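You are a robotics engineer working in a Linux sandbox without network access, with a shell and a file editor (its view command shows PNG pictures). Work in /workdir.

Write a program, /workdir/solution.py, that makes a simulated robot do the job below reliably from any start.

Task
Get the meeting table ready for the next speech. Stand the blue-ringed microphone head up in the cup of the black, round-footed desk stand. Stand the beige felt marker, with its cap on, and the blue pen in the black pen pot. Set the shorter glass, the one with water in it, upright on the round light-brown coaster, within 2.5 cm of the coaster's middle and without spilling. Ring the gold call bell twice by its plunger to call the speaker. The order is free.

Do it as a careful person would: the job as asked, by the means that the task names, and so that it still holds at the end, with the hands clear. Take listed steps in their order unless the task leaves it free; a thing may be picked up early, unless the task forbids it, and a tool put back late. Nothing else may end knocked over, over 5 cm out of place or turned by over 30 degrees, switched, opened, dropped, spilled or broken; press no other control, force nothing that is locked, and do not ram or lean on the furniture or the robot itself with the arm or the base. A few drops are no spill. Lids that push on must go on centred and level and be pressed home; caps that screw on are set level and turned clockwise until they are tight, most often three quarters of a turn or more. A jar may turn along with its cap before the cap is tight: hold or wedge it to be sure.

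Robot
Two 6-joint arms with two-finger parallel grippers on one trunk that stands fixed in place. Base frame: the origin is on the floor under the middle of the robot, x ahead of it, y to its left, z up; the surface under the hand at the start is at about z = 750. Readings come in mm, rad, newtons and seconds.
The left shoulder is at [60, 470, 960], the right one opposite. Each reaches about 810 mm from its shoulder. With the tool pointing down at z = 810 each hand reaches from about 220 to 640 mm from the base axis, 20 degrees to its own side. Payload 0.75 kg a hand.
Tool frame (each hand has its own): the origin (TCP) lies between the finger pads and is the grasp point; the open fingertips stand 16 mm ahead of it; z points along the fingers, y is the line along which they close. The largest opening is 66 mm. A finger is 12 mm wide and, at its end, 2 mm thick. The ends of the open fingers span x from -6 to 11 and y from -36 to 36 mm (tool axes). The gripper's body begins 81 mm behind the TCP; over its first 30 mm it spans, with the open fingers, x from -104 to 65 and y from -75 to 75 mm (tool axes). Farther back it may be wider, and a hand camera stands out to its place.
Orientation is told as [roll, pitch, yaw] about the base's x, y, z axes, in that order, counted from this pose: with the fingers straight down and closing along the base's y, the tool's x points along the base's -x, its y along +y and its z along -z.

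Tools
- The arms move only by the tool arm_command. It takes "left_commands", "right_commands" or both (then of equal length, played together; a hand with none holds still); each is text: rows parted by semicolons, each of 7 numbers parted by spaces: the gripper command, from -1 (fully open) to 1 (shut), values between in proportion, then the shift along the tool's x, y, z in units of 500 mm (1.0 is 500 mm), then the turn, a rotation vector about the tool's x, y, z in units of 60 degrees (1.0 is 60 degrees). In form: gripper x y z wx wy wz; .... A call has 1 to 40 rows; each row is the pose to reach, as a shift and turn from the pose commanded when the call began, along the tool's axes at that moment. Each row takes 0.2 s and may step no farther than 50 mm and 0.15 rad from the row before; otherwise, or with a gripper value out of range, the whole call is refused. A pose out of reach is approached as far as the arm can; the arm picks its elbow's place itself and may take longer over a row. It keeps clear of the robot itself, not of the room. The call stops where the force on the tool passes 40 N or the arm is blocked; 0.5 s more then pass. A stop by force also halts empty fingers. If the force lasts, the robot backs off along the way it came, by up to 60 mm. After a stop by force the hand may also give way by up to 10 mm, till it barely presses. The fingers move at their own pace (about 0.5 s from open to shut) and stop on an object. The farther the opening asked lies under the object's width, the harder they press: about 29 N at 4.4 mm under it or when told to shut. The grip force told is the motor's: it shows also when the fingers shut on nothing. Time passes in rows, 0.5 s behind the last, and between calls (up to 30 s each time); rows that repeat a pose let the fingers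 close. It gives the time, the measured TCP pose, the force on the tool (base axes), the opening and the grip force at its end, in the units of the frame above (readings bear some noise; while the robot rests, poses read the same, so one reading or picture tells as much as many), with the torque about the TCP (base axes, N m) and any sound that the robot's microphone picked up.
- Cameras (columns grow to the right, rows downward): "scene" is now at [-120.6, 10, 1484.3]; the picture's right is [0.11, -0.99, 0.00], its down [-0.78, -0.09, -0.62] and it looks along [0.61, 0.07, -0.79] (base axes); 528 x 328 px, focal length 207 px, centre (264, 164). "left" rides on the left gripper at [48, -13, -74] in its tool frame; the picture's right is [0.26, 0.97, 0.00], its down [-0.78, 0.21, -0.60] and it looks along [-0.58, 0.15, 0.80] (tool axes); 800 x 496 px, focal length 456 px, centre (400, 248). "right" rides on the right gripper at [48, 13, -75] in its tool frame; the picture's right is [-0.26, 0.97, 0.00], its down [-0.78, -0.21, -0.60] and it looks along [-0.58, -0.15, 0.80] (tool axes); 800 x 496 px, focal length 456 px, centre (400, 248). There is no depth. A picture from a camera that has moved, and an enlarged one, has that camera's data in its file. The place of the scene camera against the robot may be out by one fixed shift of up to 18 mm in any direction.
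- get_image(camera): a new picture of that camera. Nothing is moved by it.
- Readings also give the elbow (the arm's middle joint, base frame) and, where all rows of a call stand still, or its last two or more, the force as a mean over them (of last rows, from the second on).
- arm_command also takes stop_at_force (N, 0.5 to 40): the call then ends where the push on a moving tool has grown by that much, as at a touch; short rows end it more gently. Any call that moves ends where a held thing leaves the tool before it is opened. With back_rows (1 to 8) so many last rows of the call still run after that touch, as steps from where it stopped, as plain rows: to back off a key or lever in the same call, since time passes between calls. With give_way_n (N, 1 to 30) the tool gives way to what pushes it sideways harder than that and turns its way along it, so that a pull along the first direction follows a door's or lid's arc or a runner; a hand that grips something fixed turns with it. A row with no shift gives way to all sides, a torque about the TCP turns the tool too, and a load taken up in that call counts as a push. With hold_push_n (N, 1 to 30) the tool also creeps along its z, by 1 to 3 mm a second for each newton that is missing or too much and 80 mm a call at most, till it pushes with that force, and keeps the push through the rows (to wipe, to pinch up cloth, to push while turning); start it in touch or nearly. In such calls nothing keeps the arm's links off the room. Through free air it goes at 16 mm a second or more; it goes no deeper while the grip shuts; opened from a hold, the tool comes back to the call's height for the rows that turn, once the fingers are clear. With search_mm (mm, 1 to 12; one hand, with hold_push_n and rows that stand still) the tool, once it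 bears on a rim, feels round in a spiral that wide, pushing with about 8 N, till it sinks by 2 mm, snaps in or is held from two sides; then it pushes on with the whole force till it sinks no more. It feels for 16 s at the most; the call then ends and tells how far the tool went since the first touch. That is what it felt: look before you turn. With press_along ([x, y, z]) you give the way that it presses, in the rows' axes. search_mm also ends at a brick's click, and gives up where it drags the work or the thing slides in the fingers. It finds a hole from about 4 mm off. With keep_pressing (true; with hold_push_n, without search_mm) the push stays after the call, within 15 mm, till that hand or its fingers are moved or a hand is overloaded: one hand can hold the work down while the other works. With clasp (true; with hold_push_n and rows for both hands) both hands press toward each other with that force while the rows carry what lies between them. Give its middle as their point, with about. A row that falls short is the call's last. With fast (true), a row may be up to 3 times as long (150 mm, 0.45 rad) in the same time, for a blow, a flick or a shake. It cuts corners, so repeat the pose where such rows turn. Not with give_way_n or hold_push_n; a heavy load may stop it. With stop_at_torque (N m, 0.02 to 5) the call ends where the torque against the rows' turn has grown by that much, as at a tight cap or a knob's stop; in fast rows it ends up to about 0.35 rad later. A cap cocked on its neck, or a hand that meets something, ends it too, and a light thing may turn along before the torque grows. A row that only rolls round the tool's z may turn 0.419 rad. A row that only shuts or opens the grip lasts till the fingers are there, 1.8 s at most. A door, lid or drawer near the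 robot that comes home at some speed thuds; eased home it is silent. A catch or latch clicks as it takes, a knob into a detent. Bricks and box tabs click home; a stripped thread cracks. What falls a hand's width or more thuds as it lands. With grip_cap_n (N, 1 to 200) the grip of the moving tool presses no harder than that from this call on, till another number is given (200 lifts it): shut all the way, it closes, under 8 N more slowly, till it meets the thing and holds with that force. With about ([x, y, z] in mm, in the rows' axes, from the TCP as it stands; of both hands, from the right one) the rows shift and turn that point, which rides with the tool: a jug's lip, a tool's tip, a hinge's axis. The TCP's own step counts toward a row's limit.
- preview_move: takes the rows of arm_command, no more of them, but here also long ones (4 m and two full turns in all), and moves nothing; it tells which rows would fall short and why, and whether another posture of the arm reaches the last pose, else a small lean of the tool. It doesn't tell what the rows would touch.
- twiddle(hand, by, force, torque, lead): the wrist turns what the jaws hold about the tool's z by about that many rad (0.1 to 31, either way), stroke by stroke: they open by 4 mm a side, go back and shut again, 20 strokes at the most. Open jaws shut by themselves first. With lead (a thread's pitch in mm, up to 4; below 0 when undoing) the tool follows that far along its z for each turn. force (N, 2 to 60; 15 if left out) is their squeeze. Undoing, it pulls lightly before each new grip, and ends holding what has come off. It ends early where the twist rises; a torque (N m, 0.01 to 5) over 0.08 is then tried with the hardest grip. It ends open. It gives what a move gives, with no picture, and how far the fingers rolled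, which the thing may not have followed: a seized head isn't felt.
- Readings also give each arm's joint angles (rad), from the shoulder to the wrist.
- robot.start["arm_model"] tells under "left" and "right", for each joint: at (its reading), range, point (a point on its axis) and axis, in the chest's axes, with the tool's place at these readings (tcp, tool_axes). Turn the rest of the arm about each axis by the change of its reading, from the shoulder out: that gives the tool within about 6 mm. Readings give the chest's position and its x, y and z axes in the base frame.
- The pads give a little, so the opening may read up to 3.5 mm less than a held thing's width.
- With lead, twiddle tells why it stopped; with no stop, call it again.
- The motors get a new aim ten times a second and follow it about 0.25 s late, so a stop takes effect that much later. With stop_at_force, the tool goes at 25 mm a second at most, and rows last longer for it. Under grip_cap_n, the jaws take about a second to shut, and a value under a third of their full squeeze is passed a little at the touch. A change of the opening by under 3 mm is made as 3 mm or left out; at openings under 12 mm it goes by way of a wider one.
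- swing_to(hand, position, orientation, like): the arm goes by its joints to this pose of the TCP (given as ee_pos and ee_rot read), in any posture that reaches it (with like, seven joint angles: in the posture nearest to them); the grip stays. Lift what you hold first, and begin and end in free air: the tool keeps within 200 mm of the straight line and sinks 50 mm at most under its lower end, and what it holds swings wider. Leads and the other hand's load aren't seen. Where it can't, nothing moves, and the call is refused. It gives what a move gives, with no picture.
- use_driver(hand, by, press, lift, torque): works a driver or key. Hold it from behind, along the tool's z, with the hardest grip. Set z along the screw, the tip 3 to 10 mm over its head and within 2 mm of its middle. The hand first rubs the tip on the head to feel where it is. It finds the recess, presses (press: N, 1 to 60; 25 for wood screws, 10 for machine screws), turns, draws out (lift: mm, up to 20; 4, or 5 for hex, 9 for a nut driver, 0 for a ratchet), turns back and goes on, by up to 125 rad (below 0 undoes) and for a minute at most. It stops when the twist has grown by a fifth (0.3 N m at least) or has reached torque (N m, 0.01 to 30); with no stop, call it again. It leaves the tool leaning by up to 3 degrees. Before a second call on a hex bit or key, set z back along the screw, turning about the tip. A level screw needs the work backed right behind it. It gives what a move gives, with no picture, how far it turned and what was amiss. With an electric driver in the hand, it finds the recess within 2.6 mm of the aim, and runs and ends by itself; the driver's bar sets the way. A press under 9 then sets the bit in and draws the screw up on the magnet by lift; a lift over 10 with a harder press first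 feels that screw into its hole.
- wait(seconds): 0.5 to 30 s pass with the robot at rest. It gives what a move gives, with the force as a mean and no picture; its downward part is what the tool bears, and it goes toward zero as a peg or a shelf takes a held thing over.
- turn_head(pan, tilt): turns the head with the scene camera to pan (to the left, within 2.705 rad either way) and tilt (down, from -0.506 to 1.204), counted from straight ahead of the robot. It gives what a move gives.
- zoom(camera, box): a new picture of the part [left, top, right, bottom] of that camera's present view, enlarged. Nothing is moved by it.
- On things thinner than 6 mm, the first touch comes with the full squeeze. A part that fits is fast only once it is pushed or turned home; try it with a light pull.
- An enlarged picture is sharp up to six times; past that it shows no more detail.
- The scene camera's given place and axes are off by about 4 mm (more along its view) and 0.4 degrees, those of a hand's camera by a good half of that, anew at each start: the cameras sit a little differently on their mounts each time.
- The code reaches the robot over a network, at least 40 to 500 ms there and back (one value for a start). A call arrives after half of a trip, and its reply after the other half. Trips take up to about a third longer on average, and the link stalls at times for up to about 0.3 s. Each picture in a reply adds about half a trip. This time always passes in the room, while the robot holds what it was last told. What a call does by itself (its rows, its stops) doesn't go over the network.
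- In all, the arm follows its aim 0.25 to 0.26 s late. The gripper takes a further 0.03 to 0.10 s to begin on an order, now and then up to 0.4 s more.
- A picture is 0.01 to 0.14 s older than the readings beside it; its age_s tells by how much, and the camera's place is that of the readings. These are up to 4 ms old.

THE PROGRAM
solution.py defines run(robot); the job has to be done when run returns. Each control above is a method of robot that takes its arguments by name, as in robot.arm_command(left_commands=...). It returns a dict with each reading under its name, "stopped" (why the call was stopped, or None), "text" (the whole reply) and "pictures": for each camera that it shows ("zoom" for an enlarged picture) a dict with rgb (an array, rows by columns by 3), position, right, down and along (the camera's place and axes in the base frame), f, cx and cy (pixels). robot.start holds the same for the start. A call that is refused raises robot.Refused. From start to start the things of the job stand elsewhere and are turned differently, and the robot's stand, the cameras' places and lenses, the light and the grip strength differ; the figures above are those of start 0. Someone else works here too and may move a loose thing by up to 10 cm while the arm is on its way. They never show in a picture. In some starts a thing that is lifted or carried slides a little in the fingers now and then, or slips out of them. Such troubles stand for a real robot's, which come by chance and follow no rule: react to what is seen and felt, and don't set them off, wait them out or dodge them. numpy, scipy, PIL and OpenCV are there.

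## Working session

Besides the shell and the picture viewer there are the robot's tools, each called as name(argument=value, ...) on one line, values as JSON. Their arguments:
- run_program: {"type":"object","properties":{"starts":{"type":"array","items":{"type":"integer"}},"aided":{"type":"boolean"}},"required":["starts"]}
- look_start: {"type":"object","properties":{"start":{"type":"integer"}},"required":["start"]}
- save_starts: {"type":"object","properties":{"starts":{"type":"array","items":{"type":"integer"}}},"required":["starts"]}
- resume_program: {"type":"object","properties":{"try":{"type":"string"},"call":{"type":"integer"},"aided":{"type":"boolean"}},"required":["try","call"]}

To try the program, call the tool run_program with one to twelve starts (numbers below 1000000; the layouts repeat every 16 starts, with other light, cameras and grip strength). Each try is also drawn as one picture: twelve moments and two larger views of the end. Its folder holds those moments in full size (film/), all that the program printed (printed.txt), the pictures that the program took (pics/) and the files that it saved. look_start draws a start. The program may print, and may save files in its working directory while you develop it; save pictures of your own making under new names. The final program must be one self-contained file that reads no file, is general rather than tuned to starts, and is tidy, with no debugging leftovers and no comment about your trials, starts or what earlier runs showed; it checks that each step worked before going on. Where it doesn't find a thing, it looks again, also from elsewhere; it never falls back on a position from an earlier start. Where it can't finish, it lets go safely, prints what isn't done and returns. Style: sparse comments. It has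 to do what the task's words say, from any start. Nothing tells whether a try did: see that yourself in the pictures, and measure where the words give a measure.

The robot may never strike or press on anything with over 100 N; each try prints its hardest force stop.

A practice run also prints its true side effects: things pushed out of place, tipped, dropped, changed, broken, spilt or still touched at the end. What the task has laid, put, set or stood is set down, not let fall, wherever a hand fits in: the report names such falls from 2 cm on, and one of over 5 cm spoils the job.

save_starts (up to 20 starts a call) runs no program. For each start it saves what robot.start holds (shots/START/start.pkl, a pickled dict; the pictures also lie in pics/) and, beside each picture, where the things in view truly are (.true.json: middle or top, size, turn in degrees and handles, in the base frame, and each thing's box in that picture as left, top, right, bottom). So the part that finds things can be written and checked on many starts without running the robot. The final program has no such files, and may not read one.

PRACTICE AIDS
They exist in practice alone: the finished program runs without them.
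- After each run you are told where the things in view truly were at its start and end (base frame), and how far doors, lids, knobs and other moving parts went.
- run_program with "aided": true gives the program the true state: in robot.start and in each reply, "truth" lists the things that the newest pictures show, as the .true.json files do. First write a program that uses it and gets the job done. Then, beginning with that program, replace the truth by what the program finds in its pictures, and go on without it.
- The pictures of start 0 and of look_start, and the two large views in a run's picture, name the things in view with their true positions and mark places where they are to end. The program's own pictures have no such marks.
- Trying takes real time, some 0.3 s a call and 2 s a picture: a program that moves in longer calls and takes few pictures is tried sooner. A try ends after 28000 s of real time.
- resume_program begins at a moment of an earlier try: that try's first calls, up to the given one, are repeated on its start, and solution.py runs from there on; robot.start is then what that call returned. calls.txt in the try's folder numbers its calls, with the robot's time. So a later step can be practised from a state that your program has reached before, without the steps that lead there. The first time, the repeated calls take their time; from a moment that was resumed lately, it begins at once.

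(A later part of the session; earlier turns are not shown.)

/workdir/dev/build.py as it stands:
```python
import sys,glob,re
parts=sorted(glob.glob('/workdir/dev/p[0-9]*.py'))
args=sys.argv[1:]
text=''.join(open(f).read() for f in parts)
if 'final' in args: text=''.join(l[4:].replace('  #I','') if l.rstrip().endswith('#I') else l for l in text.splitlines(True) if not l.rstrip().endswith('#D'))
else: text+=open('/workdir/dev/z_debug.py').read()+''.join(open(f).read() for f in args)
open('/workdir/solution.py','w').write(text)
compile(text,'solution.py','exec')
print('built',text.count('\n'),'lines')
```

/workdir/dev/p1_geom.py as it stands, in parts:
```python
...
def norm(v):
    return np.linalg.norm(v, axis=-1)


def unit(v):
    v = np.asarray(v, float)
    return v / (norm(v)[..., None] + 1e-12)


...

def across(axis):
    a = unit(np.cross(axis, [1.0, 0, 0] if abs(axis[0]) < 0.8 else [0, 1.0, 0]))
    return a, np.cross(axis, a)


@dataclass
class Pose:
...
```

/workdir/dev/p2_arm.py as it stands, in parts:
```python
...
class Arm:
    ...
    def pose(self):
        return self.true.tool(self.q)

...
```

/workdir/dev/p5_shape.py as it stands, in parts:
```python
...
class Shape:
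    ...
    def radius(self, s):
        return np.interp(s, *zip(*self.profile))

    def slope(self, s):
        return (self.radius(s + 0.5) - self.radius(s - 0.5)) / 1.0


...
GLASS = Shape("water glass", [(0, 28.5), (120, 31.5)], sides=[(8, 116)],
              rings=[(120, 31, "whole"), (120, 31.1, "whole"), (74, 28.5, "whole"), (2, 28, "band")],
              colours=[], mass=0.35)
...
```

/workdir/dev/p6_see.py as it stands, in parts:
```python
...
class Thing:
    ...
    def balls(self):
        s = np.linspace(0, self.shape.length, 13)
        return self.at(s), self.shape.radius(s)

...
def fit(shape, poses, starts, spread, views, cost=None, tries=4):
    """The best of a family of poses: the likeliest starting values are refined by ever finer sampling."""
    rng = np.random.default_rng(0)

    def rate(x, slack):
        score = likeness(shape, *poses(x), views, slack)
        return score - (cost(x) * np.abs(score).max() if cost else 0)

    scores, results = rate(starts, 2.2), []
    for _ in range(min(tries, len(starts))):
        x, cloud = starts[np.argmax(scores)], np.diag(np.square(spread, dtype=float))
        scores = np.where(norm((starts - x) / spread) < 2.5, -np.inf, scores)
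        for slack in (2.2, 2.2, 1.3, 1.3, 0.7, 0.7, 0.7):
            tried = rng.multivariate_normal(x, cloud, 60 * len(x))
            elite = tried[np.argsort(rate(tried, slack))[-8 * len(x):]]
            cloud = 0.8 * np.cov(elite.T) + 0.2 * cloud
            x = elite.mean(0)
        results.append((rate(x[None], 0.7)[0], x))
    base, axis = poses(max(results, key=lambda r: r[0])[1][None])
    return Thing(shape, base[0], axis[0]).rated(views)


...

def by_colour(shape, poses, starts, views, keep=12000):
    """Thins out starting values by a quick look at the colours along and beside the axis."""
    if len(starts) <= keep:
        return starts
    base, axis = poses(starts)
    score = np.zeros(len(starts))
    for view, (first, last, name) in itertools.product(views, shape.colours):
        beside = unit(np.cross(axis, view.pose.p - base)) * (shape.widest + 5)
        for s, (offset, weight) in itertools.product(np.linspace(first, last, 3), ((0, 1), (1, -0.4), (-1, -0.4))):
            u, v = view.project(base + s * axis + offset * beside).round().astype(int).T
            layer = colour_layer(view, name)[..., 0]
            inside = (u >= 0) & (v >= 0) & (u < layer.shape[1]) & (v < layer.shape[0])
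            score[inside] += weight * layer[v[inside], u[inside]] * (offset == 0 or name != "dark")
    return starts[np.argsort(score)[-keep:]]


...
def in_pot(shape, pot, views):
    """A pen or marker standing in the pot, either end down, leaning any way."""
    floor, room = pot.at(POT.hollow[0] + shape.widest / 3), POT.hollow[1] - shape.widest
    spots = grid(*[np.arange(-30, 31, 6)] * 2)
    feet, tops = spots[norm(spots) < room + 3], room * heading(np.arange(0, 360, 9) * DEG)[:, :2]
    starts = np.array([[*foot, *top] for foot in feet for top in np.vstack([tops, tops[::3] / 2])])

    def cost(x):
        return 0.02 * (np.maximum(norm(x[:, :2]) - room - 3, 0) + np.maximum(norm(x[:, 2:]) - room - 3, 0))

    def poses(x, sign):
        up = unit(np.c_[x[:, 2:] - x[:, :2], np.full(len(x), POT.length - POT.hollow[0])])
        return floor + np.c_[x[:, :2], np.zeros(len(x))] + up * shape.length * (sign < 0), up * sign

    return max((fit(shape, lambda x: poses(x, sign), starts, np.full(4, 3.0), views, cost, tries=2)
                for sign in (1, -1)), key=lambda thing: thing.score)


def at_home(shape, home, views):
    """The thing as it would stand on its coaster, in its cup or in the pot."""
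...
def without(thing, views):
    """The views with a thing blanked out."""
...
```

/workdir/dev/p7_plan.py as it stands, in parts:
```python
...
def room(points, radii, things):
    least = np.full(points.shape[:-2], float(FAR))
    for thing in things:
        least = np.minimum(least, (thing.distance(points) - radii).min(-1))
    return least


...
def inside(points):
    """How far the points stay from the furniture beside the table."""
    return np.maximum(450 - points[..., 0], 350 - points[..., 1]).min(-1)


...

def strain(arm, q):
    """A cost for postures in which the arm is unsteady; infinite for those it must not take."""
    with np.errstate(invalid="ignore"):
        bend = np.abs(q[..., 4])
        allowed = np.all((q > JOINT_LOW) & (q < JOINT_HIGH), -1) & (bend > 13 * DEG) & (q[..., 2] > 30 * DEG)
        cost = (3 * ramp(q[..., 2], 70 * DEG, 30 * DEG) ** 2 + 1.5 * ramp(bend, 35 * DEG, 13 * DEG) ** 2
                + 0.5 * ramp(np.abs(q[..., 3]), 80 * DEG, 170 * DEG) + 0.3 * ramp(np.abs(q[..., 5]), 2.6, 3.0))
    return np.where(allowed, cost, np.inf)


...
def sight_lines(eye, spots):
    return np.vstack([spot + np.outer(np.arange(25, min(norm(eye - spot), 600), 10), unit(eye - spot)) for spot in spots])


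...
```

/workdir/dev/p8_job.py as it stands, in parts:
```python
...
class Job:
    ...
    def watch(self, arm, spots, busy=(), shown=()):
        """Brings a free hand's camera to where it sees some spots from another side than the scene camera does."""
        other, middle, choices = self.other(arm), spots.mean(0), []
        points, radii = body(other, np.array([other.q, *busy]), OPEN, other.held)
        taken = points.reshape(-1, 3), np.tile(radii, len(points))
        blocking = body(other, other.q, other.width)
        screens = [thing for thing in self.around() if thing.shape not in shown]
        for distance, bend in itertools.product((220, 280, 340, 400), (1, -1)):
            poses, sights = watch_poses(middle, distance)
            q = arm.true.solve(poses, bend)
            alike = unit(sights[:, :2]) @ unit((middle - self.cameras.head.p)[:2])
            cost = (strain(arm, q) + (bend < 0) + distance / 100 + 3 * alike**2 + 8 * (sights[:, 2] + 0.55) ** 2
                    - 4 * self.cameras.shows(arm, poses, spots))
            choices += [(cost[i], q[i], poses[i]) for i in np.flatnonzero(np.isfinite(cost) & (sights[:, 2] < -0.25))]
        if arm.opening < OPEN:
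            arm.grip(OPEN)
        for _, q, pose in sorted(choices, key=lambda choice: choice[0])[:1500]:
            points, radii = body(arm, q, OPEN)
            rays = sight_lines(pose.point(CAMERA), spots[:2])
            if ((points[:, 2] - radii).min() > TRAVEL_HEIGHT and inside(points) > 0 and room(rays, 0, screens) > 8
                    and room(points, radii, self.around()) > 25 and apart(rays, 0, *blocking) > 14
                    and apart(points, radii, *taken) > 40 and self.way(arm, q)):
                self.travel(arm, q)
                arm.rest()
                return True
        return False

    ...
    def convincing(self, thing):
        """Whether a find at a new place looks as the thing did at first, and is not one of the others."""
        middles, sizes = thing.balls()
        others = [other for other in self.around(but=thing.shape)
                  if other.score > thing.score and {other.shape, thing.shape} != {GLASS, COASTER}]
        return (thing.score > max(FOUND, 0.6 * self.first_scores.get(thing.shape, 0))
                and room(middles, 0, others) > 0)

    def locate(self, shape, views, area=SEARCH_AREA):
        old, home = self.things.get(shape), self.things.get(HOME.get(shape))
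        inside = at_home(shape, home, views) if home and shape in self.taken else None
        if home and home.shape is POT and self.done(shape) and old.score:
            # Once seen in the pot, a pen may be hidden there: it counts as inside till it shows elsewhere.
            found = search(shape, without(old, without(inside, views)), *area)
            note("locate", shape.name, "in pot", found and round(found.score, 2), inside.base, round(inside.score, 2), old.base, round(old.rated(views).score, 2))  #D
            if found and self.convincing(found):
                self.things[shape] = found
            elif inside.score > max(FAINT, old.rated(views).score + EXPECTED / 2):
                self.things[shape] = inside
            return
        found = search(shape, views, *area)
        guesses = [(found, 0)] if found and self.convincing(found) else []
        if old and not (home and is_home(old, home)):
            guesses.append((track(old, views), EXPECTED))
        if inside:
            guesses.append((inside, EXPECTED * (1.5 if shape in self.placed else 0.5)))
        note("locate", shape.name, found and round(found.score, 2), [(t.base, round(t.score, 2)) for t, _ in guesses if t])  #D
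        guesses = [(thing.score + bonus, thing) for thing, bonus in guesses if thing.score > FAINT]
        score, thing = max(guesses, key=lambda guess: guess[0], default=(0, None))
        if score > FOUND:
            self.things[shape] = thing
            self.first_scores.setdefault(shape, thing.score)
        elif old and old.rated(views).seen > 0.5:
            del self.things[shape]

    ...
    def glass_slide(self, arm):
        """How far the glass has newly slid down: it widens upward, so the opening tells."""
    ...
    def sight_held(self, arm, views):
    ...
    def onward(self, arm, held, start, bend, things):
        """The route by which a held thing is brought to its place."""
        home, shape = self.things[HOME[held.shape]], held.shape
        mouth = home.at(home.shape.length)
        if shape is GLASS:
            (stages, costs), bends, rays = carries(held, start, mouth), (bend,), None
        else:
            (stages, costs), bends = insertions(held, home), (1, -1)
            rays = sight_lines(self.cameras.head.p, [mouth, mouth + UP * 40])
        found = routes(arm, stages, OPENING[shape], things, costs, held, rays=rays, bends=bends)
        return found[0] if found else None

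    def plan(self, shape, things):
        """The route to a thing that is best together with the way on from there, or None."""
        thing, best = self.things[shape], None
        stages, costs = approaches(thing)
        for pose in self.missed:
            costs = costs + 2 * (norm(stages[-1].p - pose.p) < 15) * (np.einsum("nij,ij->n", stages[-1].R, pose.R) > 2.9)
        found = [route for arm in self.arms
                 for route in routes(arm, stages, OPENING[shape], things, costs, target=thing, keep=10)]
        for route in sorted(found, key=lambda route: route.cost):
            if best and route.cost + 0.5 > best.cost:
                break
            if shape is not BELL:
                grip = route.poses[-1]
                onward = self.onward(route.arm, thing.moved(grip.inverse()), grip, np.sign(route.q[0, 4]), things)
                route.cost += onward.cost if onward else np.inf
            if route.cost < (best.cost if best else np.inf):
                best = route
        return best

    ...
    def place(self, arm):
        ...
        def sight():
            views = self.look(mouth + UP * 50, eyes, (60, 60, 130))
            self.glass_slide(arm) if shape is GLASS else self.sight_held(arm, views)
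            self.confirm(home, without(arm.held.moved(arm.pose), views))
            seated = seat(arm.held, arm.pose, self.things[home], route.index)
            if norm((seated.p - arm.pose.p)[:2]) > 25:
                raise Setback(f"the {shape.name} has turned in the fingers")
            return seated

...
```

```bash
cd /workdir && cat dev/p3_cam.py; ls runs/018_start19/pics runs/019_start19/pics runs/020_start19/pics; python -c "
import cv2,glob,numpy as np
ims=[cv2.imread(sorted(glob.glob(f'runs/{r}_start19/pics/*left.png'))[-1]) for r in ('018','019','020','021')]
cv2.imwrite('tmp/m.png',np.vstack([np.hstack(ims[:2]),np.hstack(ims[2:])]))"
```

```text
# ----------------------------------------------------------------- cameras

HEAD_TURN = {"pan": -0.08, "tilt": 0.86}
WORK_AREA = np.array([[x, y, z] for x, z in ((215, TABLE), (790, TABLE)) for y in (-430, 290)], float)
MAP = np.stack(np.meshgrid(np.arange(200.0, 880), np.arange(-500.0, 350), [TABLE], indexing="ij"), -1)[:, :, 0]


def blur(image, sigma):
    return cv2.GaussianBlur(image, (0, 0), sigma)


def grow(mask, pixels):
    return cv2.dilate(mask.astype(np.uint8), cv2.getStructuringElement(cv2.MORPH_ELLIPSE, (2 * pixels + 1,) * 2)) > 0


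class View:
    """A picture, the pinhole camera that took it, and which of its pixels show the room."""

    def __init__(self, picture):
        self.rgb = np.ascontiguousarray(picture["rgb"])
        axes = np.array([picture["right"], picture["down"], picture["along"]]).T
        self.pose = Pose(np.array(picture["position"], float), Rotation.from_matrix(axes).as_matrix())
        self.f = float(picture["f"])
        self.centre = np.array([picture["cx"], picture["cy"]]) - 0.5
        self.free = np.ones(self.rgb.shape[:2], np.uint8)
        self.layers = {}

    def at(self, pose):
        view = copy.copy(self)
        view.pose = pose
        return view

    def depth(self, points):
        return (points - self.pose.p) @ self.pose.R[:, 2]

    def project(self, points):
        c = (points - self.pose.p) @ self.pose.R
        uv = self.f * c[..., :2] / np.maximum(c[..., 2:], 1.0) + self.centre
        return np.where(c[..., 2:] > 1.0, uv, -1e4)

    def on_level(self, uv, z):
        rays = (np.asarray(uv, float) - self.centre) / self.f @ self.pose.R[:, :2].T + self.pose.R[:, 2]
        return self.pose.p + rays * (z - self.pose.p[2]) / rays[..., 2:]

    def flat(self):
        """The picture as a map of the table, and where that is valid."""
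        uv = self.project(MAP).astype(np.float32)
        rgb = cv2.remap(self.rgb, uv, None, cv2.INTER_LINEAR, borderMode=cv2.BORDER_REPLICATE)
        return rgb, cv2.remap(self.free, uv, None, cv2.INTER_NEAREST) > 0

    def hide(self, points, margin):
        """Blanks out a convex body."""
        points = points[self.depth(points) > 8]
        if len(points) > 2:
            ring = heading(np.arange(8) * np.pi / 4) @ self.pose.R.T * margin
            uv = np.clip(self.project(points[:, None] + ring), -8000, 8000).reshape(-1, 2)
            cv2.fillConvexPoly(self.free, cv2.convexHull(uv.round().astype(np.int32)), 0)


def stitch(robot, whole, corners, focal):
    """One enlarged scene picture of the region around these points, joined from tiles."""
    size = np.array(whole.rgb.shape[1::-1])
    scale = min(6.0, focal / whole.f)
    tile = size / scale
    uv = whole.project(corners) + 0.5
    middle, span = (uv.max(0) + uv.min(0)) / 2, np.clip(np.ptp(uv, axis=0), tile, size)
    low = np.clip(middle - span / 2, 0, size - span)
    view = copy.copy(whole)
    view.f, view.centre, view.layers = whole.f * scale, (whole.centre + 0.5 - low) * scale - 0.5, {}
    shape = tuple(int(v) for v in (span * scale).round())
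    total, weight = np.zeros(shape[::-1] + (3,), np.float32), np.zeros(shape[::-1], np.float32)
    ramps = [np.minimum(np.minimum(np.arange(n), np.arange(n)[::-1]) + 0.1, 16) for n in size[::-1]]
    feather = np.outer(*ramps).astype(np.float32)
    counts = np.ceil((span - tile) / (tile - 20 / scale) - 1e-6).astype(int) + 1
    for u, v in itertools.product(*[np.linspace(a, a + s - t, n) for a, s, t, n in zip(low, span, tile, counts)]):
        box = [float(x) for x in (u, v, u + tile[0], v + tile[1])]
        part = View(robot.zoom(camera="scene", box=box)["pictures"]["zoom"])
        k = view.f / part.f
        M = np.c_[k * np.eye(2), view.centre - k * part.centre]
        rgb = cv2.warpAffine(part.rgb.astype(np.float32), M, shape, flags=cv2.INTER_CUBIC,
                             borderMode=cv2.BORDER_REPLICATE)
        w = cv2.warpAffine(cv2.resize(feather, part.rgb.shape[1::-1]), M, shape)
        shared = (w > 1) & (weight > 1) & (rgb.max(-1) < 240)
        if shared.sum() > 200:
            rgb *= (total[shared] / weight[shared][:, None]).mean(0) / (rgb[shared].mean(0) + 1e-3)
        total += rgb * w[..., None]
        weight += w
    view.rgb = np.clip(total / (weight[..., None] + 1e-9), 0, 255).astype(np.uint8)
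    view.free = (weight > 0).astype(np.uint8)
    return view


def grain(rgb, valid):
    """The fine pattern of the table top, without the outlines of what lies on it."""
    f = rgb.astype(np.float32) / 255
    level = np.log(0.6 * f[..., 2] + 0.4 * f[..., 1] + 0.06)
    smooth = blur(level, 1.0)
    steep = np.hypot(cv2.Sobel(smooth, -1, 1, 0), cv2.Sobel(smooth, -1, 0, 1)) / 8 > 0.055
    valid = valid & ~grow(steep | (blur(f[..., 1], 1.5) > 0.96), 2)
    w = valid.astype(np.float32)

    def mean(image, sigma):
        return blur(image * w, sigma) / (blur(w, sigma) + 1e-6)

    band = mean(level, 1.0) - mean(level, 3.5)
    return band / (np.sqrt(mean(band * band, 4)) + 3e-3) * w, valid


def peak(scores):
    _, best, _, (j, i) = cv2.minMaxLoc(scores)
    if not (0 < i < scores.shape[0] - 1 and 0 < j < scores.shape[1] - 1):
        return 0.0, np.zeros(2)
    before, after = np.array([scores[i - 1, j], scores[i, j - 1]]), np.array([scores[i + 1, j], scores[i, j + 1]])
    return best, [i, j] + (after - before) / (2 * (2 * best - before - after) + 1e-9)


def match(view, pattern, search):
    """Points of the table's map and the pixels at which a hand picture shows them, or None."""
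    nudge = np.zeros(6)
    for reach, half, stride in ((search, 18, 18), (7, 14, 16), (3, 12, 14)):
        moved = view.at(view.pose.nudged(nudge))
        rgb, valid = moved.flat()
        seen, valid = grain(rgb, valid & (norm(MAP - moved.pose.p) ** 2 < 1100 * (moved.pose.p[2] - TABLE)))
        padded, there, here = np.pad(pattern, reach), [], []
        for i, j in itertools.product(*[range(half, n - half, stride) for n in pattern.shape]):
            patch = np.s_[i - half:i + half, j - half:j + half]
            if valid[patch].mean() > 0.7:
                window = padded[i - half:i + half + 2 * reach, j - half:j + half + 2 * reach]
                score, at = peak(cv2.matchTemplate(window, seen[patch], cv2.TM_CCORR_NORMED))
                if score > (0.3 if reach > 7 else 0.4):
                    there.append(MAP[i, j] + [*(at - reach), 0])
                    here.append(MAP[i, j])
        if len(here) < 10:
            return None
        there, here = np.array(there), np.array(here)
        if reach > 7:
            _, agree = cv2.estimateAffine2D(here[:, :2].copy(), there[:, :2].copy(), method=cv2.RANSAC,
                                            ransacReprojThreshold=4, maxIters=5000)
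            there, here = there[agree[:, 0] > 0], here[agree[:, 0] > 0]
        pixels = moved.project(here)

        def misses(d):
            return (view.at(view.pose.nudged(d)).on_level(pixels, TABLE) - there)[:, :2]

        nudge = optimize.least_squares(lambda d: np.r_[misses(d).ravel() / 0.3, d[:3] / 30, d[3:] / 0.1], nudge,
                                       loss="soft_l1" if reach > 7 else "cauchy", x_scale=[1] * 3 + [0.003] * 3).x
    good = np.flatnonzero(norm(misses(nudge)) < 0.9)
    if len(good) < max(20, len(pixels) / 2):
        return None
    good = good[::len(good) // 100 + 1]
    return there[good], pixels[good]


class Cameras:
    """Takes pictures, and keeps cameras and arms calibrated on the table's grain as all of them see it."""

    def __init__(self, robot, arms):
        self.robot, self.arms = robot, arms
        robot.turn_head(**HEAD_TURN)
        robot.wait(seconds=0.5)
        self.whole = View(robot.get_image(camera="scene")["pictures"]["scene"])
        self.head = self.whole.pose
        self.errors = np.zeros(6 + len(ARM_ERRORS) * len(arms))
        self.pattern = None
        self.sightings = []
        self.lenses = {}

    def scene(self, corners=WORK_AREA, focal=1250):
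        view = stitch(self.robot, self.whole.at(self.head), corners, focal)
        for arm in self.arms:
            hide_arm(view, arm)
        if self.pattern is None:
            self.pattern = grain(*view.flat())[0]
        return view

    def hand(self, arm):
        view = View(self.robot.get_image(camera=arm.hand)["pictures"][arm.hand])
        q, on_tool = arm.q, arm.told.tool(arm.q).inverse() @ view.pose

        def place():
            return arm.true.tool(q) @ on_tool.nudged(arm.true.mount)

        if arm not in self.lenses:
            lens = self.lenses[arm] = view.at(on_tool)
            lens.free = view.free.copy()
            for finger in fingers(OPEN):
                lens.hide(finger, 4)
        view.pose = place()
        for other in self.arms:
            hide_arm(view, other, own=other is arm)
        found = match(view, self.pattern, 60 if self.calibrated(arm) < 4 else 20)
        if found:
            lens = view.at(view.pose)
            lens.rgb = lens.free = lens.layers = None
            self.sightings.append((arm, place, lens, found[1], self.whole.project(found[0])))
            self.adjust()
            view.pose = place()
        return view

    def shows(self, arm, poses, points):
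        """For each tool pose, the share of the points that the open hand's camera has in view."""
        lens = self.lenses[arm]
        pixels = lens.project((points - poses.p[:, None]) @ poses.R).astype(np.float32)
        return cv2.remap(lens.free, pixels, None, cv2.INTER_NEAREST).mean(1)

    def calibrated(self, arm):
        return sum(sighting[0] is arm for sighting in self.sightings)

    def adjust(self):
        def misses(x):
            self.head = self.whole.pose.nudged(x[:6] * np.repeat([10, 0.4 * DEG], 3))
            for arm, errors in zip(self.arms, x[6:].reshape(len(self.arms), -1)):
                arm.true = Build(arm.side, errors * ARM_ERRORS)
            scene, rows = self.whole.at(self.head), [x / 3]
            for _, place, lens, pixels, scene_pixels in self.sightings:
                gap = lens.at(place()).on_level(pixels, TABLE) - scene.on_level(scene_pixels, TABLE)
                rows.append(gap[:, :2].ravel() / 1.5)
            return np.concatenate(rows)

        self.errors = optimize.least_squares(misses, self.errors, loss="soft_l1", max_nfev=6).x
        misses(self.errors)
runs/018_start19/pics:
333_scene.json
333_scene.png
334_left.json
334_left.png

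runs/019_start19/pics:
336_scene.json
336_scene.png
337_left.json
337_left.png

runs/020_start19/pics:
337_scene.json
337_scene.png
338_left.json
338_left.png
```

View /workdir/tmp/m.png

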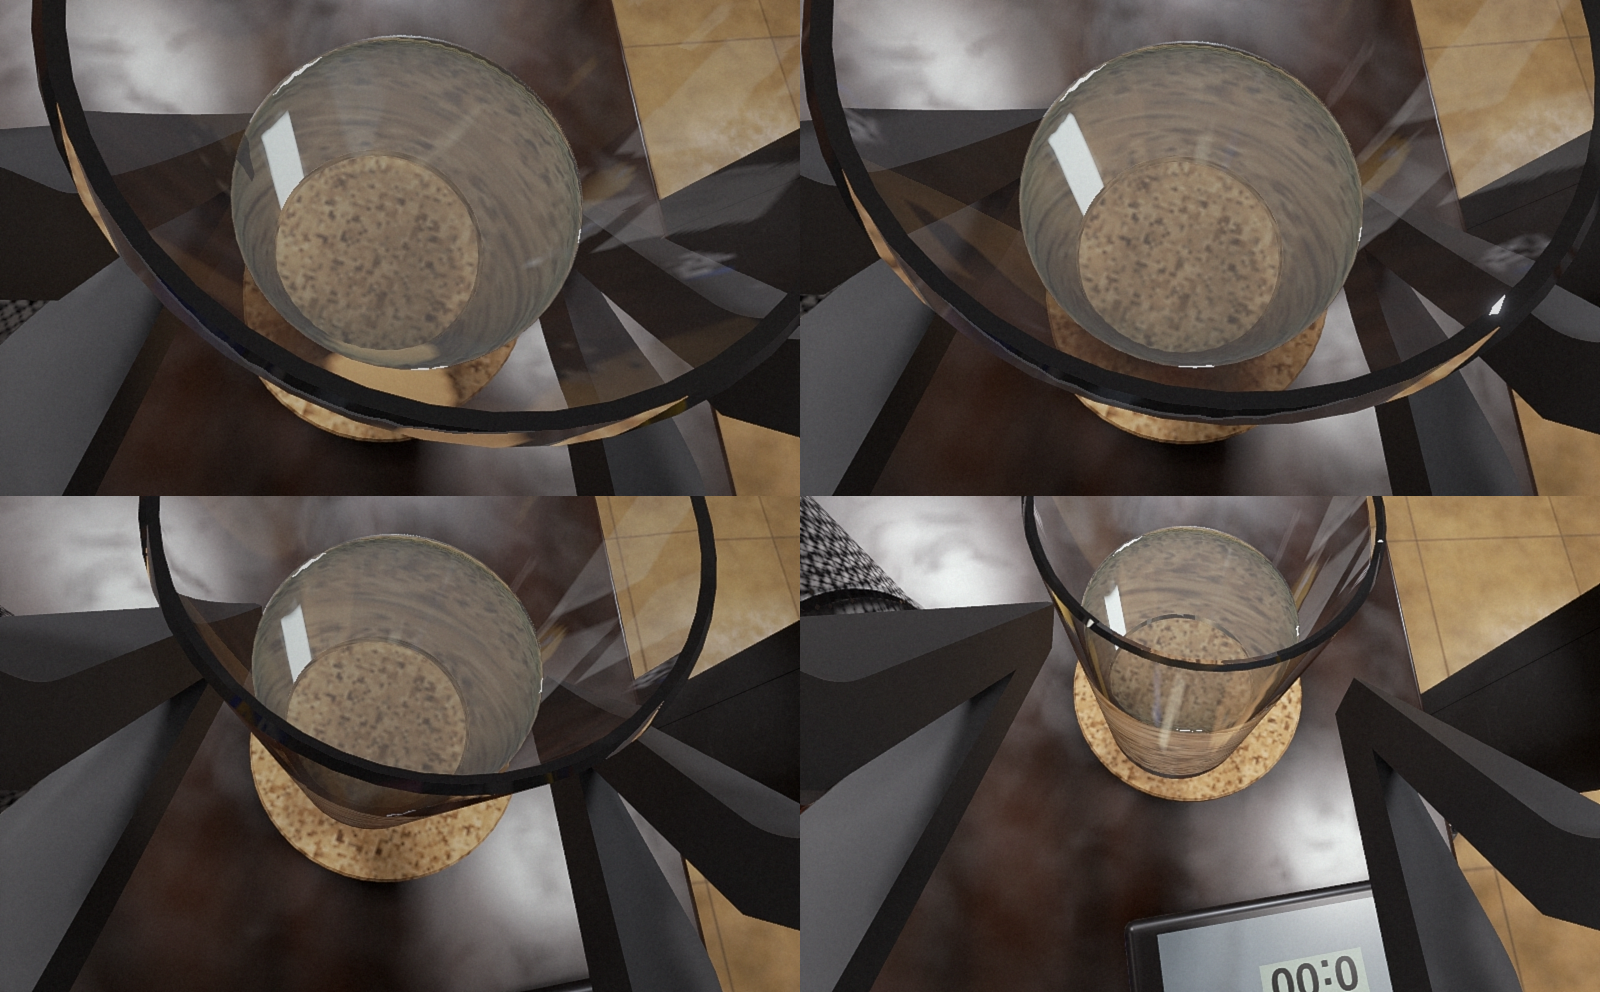

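```bash
cd /workdir && mkdir -p backup && cp -r dev backup/dev_017 && python dev/build.py final && python - <<'EOF'
import ast,re,collections
src=open('solution.py').read()
tree=ast.parse(src)
names=collections.Counter(re.findall(r'[A-Za-z_]\w*',src))
for n in ast.walk(tree):
    if isinstance(n,(ast.FunctionDef,ast.ClassDef)) and names[n.name]<2: print('unused def',n.name)
top=set()
for n in tree.body:
    if isinstance(n,(ast.FunctionDef,ast.ClassDef)): top.add(n.name)
    if isinstance(n,ast.Assign):
        for t in ast.walk(n.targets[0]):
            if isinstance(t,ast.Name):
                top.add(t.id)
                if names[t.id]<2: print('unused const',t.id)
for f in ast.walk(tree):
    if isinstance(f,ast.FunctionDef):
        loc={a.arg for a in f.args.args}|{t.id for t in ast.walk(f) if isinstance(t,ast.Name) and isinstance(t.ctx,ast.Store)}
        used={t.id for t in ast.walk(f) if isinstance(t,ast.Name) and isinstance(t.ctx,ast.Load)}
        if loc&top: print('shadow',f.name,loc&top)
        if loc-used-{'_','self'}: print('unused local',f.name,loc-used-{'_','self'})
for i,l in enumerate(src.split('\n'),1):
    if len(l)>120: print('long',i,len(l),l.strip()[:60])
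print(re.findall(r'#.*',src))
EOF
python -m pyflakes solution.py 2>&1 | head
```

```text
built 1733 lines
unused def across
unused def run
unused def __matmul__
unused def __add__
unused def __getitem__
unused def __post_init__
shadow stitch {'box'}
shadow match {'search'}
shadow by_colour {'inside'}
shadow in_pot {'room'}
unused local strain {'arm'}
unused local learn {'row'}
unused local convincing {'sizes'}
shadow locate {'inside'}
long 1137 122 return np.vstack([spot + np.outer(np.arange(25, min(norm(eye
long 1449 121 costs = costs + 2 * (norm(stages[-1].p - pose.p) < 15) * (np
['# ---------------------------------------------------------------- geometry', '# -------------------------------------------------------------------- arms', '# How far each joint trails its command as it rises and as it falls,', '# unloaded and for each N m that it bears.', '# Likely errors of an arm: joint readings, place and tilt of its foot, link lengths, camera mount.', '# ----------------------------------------------------------------- cameras', "# --------------------------------------------------------- the robot's body", '# -------------------------------------------------------------- the things', '# (place on the axis, radius) of the outside', '# stretches of the profile whose outline shows', '# circles that show as edges: (place, radius, how)', '# (from, to, colour)', '# when lying: height of the axis at 0, and its rise', '# floor and radius of its inside', '# ------------------------------------------------------------------ seeing', '# ---------------------------------------------------------------- planning', '# ----------------------------------------------------------------- the job', "# Postures as x, y, z, azimuth, tilt, roll: out of the scene camera's way, and for calibrating.",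 '# Moving about', '# Looking', '# Once seen in the pot, a pen may be hidden there: it counts as inside till it shows elsewhere.', '# Planning', '# Handling', '# So thin a thing is only gripped below its middle if the fingertips touch the table.']
python3.13: No module named pyflakes
```

```bash
cd /workdir && python - <<'EOF'
import re
def sub(f,*pairs):
    s=open(f).read()
    for a,b in pairs:
        assert s.count(a)>=1,(f,a)
        s=s.replace(a,b)
    open(f,'w').write(s)
sub('dev/p1_geom.py',('''def across(axis):
    a = unit(np.cross(axis, [1.0, 0, 0] if abs(axis[0]) < 0.8 else [0, 1.0, 0]))
    return a, np.cross(axis, a)


''',''))
sub('dev/p3_cam.py',
 ('box = [float(x) for x in (u, v, u + tile[0], v + tile[1])]','edges = [float(x) for x in (u, v, u + tile[0], v + tile[1])]'),
 ('box=box)','box=edges)'),
 ('def match(view, pattern, search):','def match(view, pattern, scope):'),
 ('((search, 18, 18)','((scope, 18, 18)'))
sub('dev/p5_shape.py',('return (self.radius(s + 0.5) - self.radius(s - 0.5)) / 1.0','return self.radius(s + 0.5) - self.radius(s - 0.5)'))
sub('dev/p6_see.py',
 ('inside = (u >= 0)','shown = (u >= 0)'),
 ('score[inside] += weight * layer[v[inside], u[inside]]','score[shown] += weight * layer[v[shown], u[shown]]'),
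 ('floor, room = pot.at','floor, play = pot.at'),
 ('< room + 3], room * heading','< play + 3], play * heading'),
 ('- room - 3','- play - 3'),
 ('starting values are','seeds are'),('starting values','seeds'),
 ('keep=12000','most=12000'),('<= keep:','<= most:'),('[-keep:]','[-most:]'))
s=open('dev/p6_see.py').read(); open('dev/p6_see.py','w').write(re.sub(r'\bstarts\b','seeds',s))
sub('dev/p7_plan.py',('def strain(arm, q):','def strain(q):'),('strain(arm, q)','strain(q)'),
 ('''    return np.vstack([spot + np.outer(np.arange(25, min(norm(eye - spot), 600), 10), unit(eye - spot)) for spot in spots])''',
  '''    return np.vstack([spot + np.outer(np.arange(25, min(norm(eye - spot), 600), 10), unit(eye - spot))
                      for spot in spots])'''))
sub('dev/p8_job.py',('strain(arm, q)','strain(q)'),
 ('''        middles, sizes = thing.balls()
        others = [other''','''        others = [other'''),
 ('and room(middles, 0, others) > 0)','and room(thing.balls()[0], 0, others) > 0)'),
 ('inside = at_home(','housed = at_home('),('without(inside, views)','without(housed, views)'),
 ('inside.base, round(inside.score','housed.base, round(housed.score'),
 ('elif inside.score','elif housed.score'),('self.things[shape] = inside','self.things[shape] = housed'),
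 ('        if inside:\n            guesses.append((inside,','        if housed:\n            guesses.append((housed,'),
 ('''            costs = costs + 2 * (norm(stages[-1].p - pose.p) < 15) * (np.einsum("nij,ij->n", stages[-1].R, pose.R) > 2.9)
''','''            alike = (norm(stages[-1].p - pose.p) < 15) & (np.einsum("nij,ij->n", stages[-1].R, pose.R) > 2.9)
            costs = costs + 2 * alike
'''),
 ('''            self.glass_slide(arm) if shape is GLASS else self.sight_held(arm, views)
''','''            if shape is GLASS:
                self.glass_slide(arm)
            else:
                self.sight_held(arm, views)
'''))
EOF
grep -n "across\b" dev/p*.py; python dev/build.py && python dev/t_plan.py 2 | tail -8
```

```text
built 1795 lines
== start 2 [] [1, 1]
bell   r 1.3 lean0 z=[ 0.66  0.24 -0.71] q=[ 35.  54.  59. -26.  25.  35.] 0.1s sw1 parked [True, True]
pen    r 5.7 lean18 z=[ 0.3   0.18 -0.94] q=[ 37.  52.  65.  -3.  42. -53.] 15.8s sw1 | 2.8 z=[-0.19  0.94 -0.28] q=[35. 55. 64. 86. 62. 71.] sw2 watch True [ 423.  253. 1015.] 0.1s parked [True, True]
marker l 4.2 lean12 z=[-0.05 -0.22 -0.97] q=[24. 53. 62. 14. 63. 28.] 14.9s sw2 | 2.1 z=[ 0.32 -0.93 -0.19] q=[ 26.  32. 120. -53. -60.  28.] sw3 watch True [ 469.  -96. 1015.] 0.1s parked [True, True]
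water  l 1.0 lean0 z=[ 0.7  -0.12 -0.71] q=[ 72.  44.  82. -59.  47. 101.] 1.8s sw1 | 0.8 z=[ 0.7  -0.12 -0.71] q=[ 76.  17. 121. -68.  44. 119.] sw1 watch True [ 461. -147.  975.] 0.2s parked [True, True]
microp r 0.5 lean0 z=[ 0.05  0.01 -1.  ] q=[ 36.  27. 112.  -2.  38.  31.] 0.1s sw1 | 0.4 z=[0. 1. 0.] q=[  -2.   47.   83.   89.   92. -130.] sw2 watch True [ 557.   21. 1004.] 0.0s parked [True, True]
```

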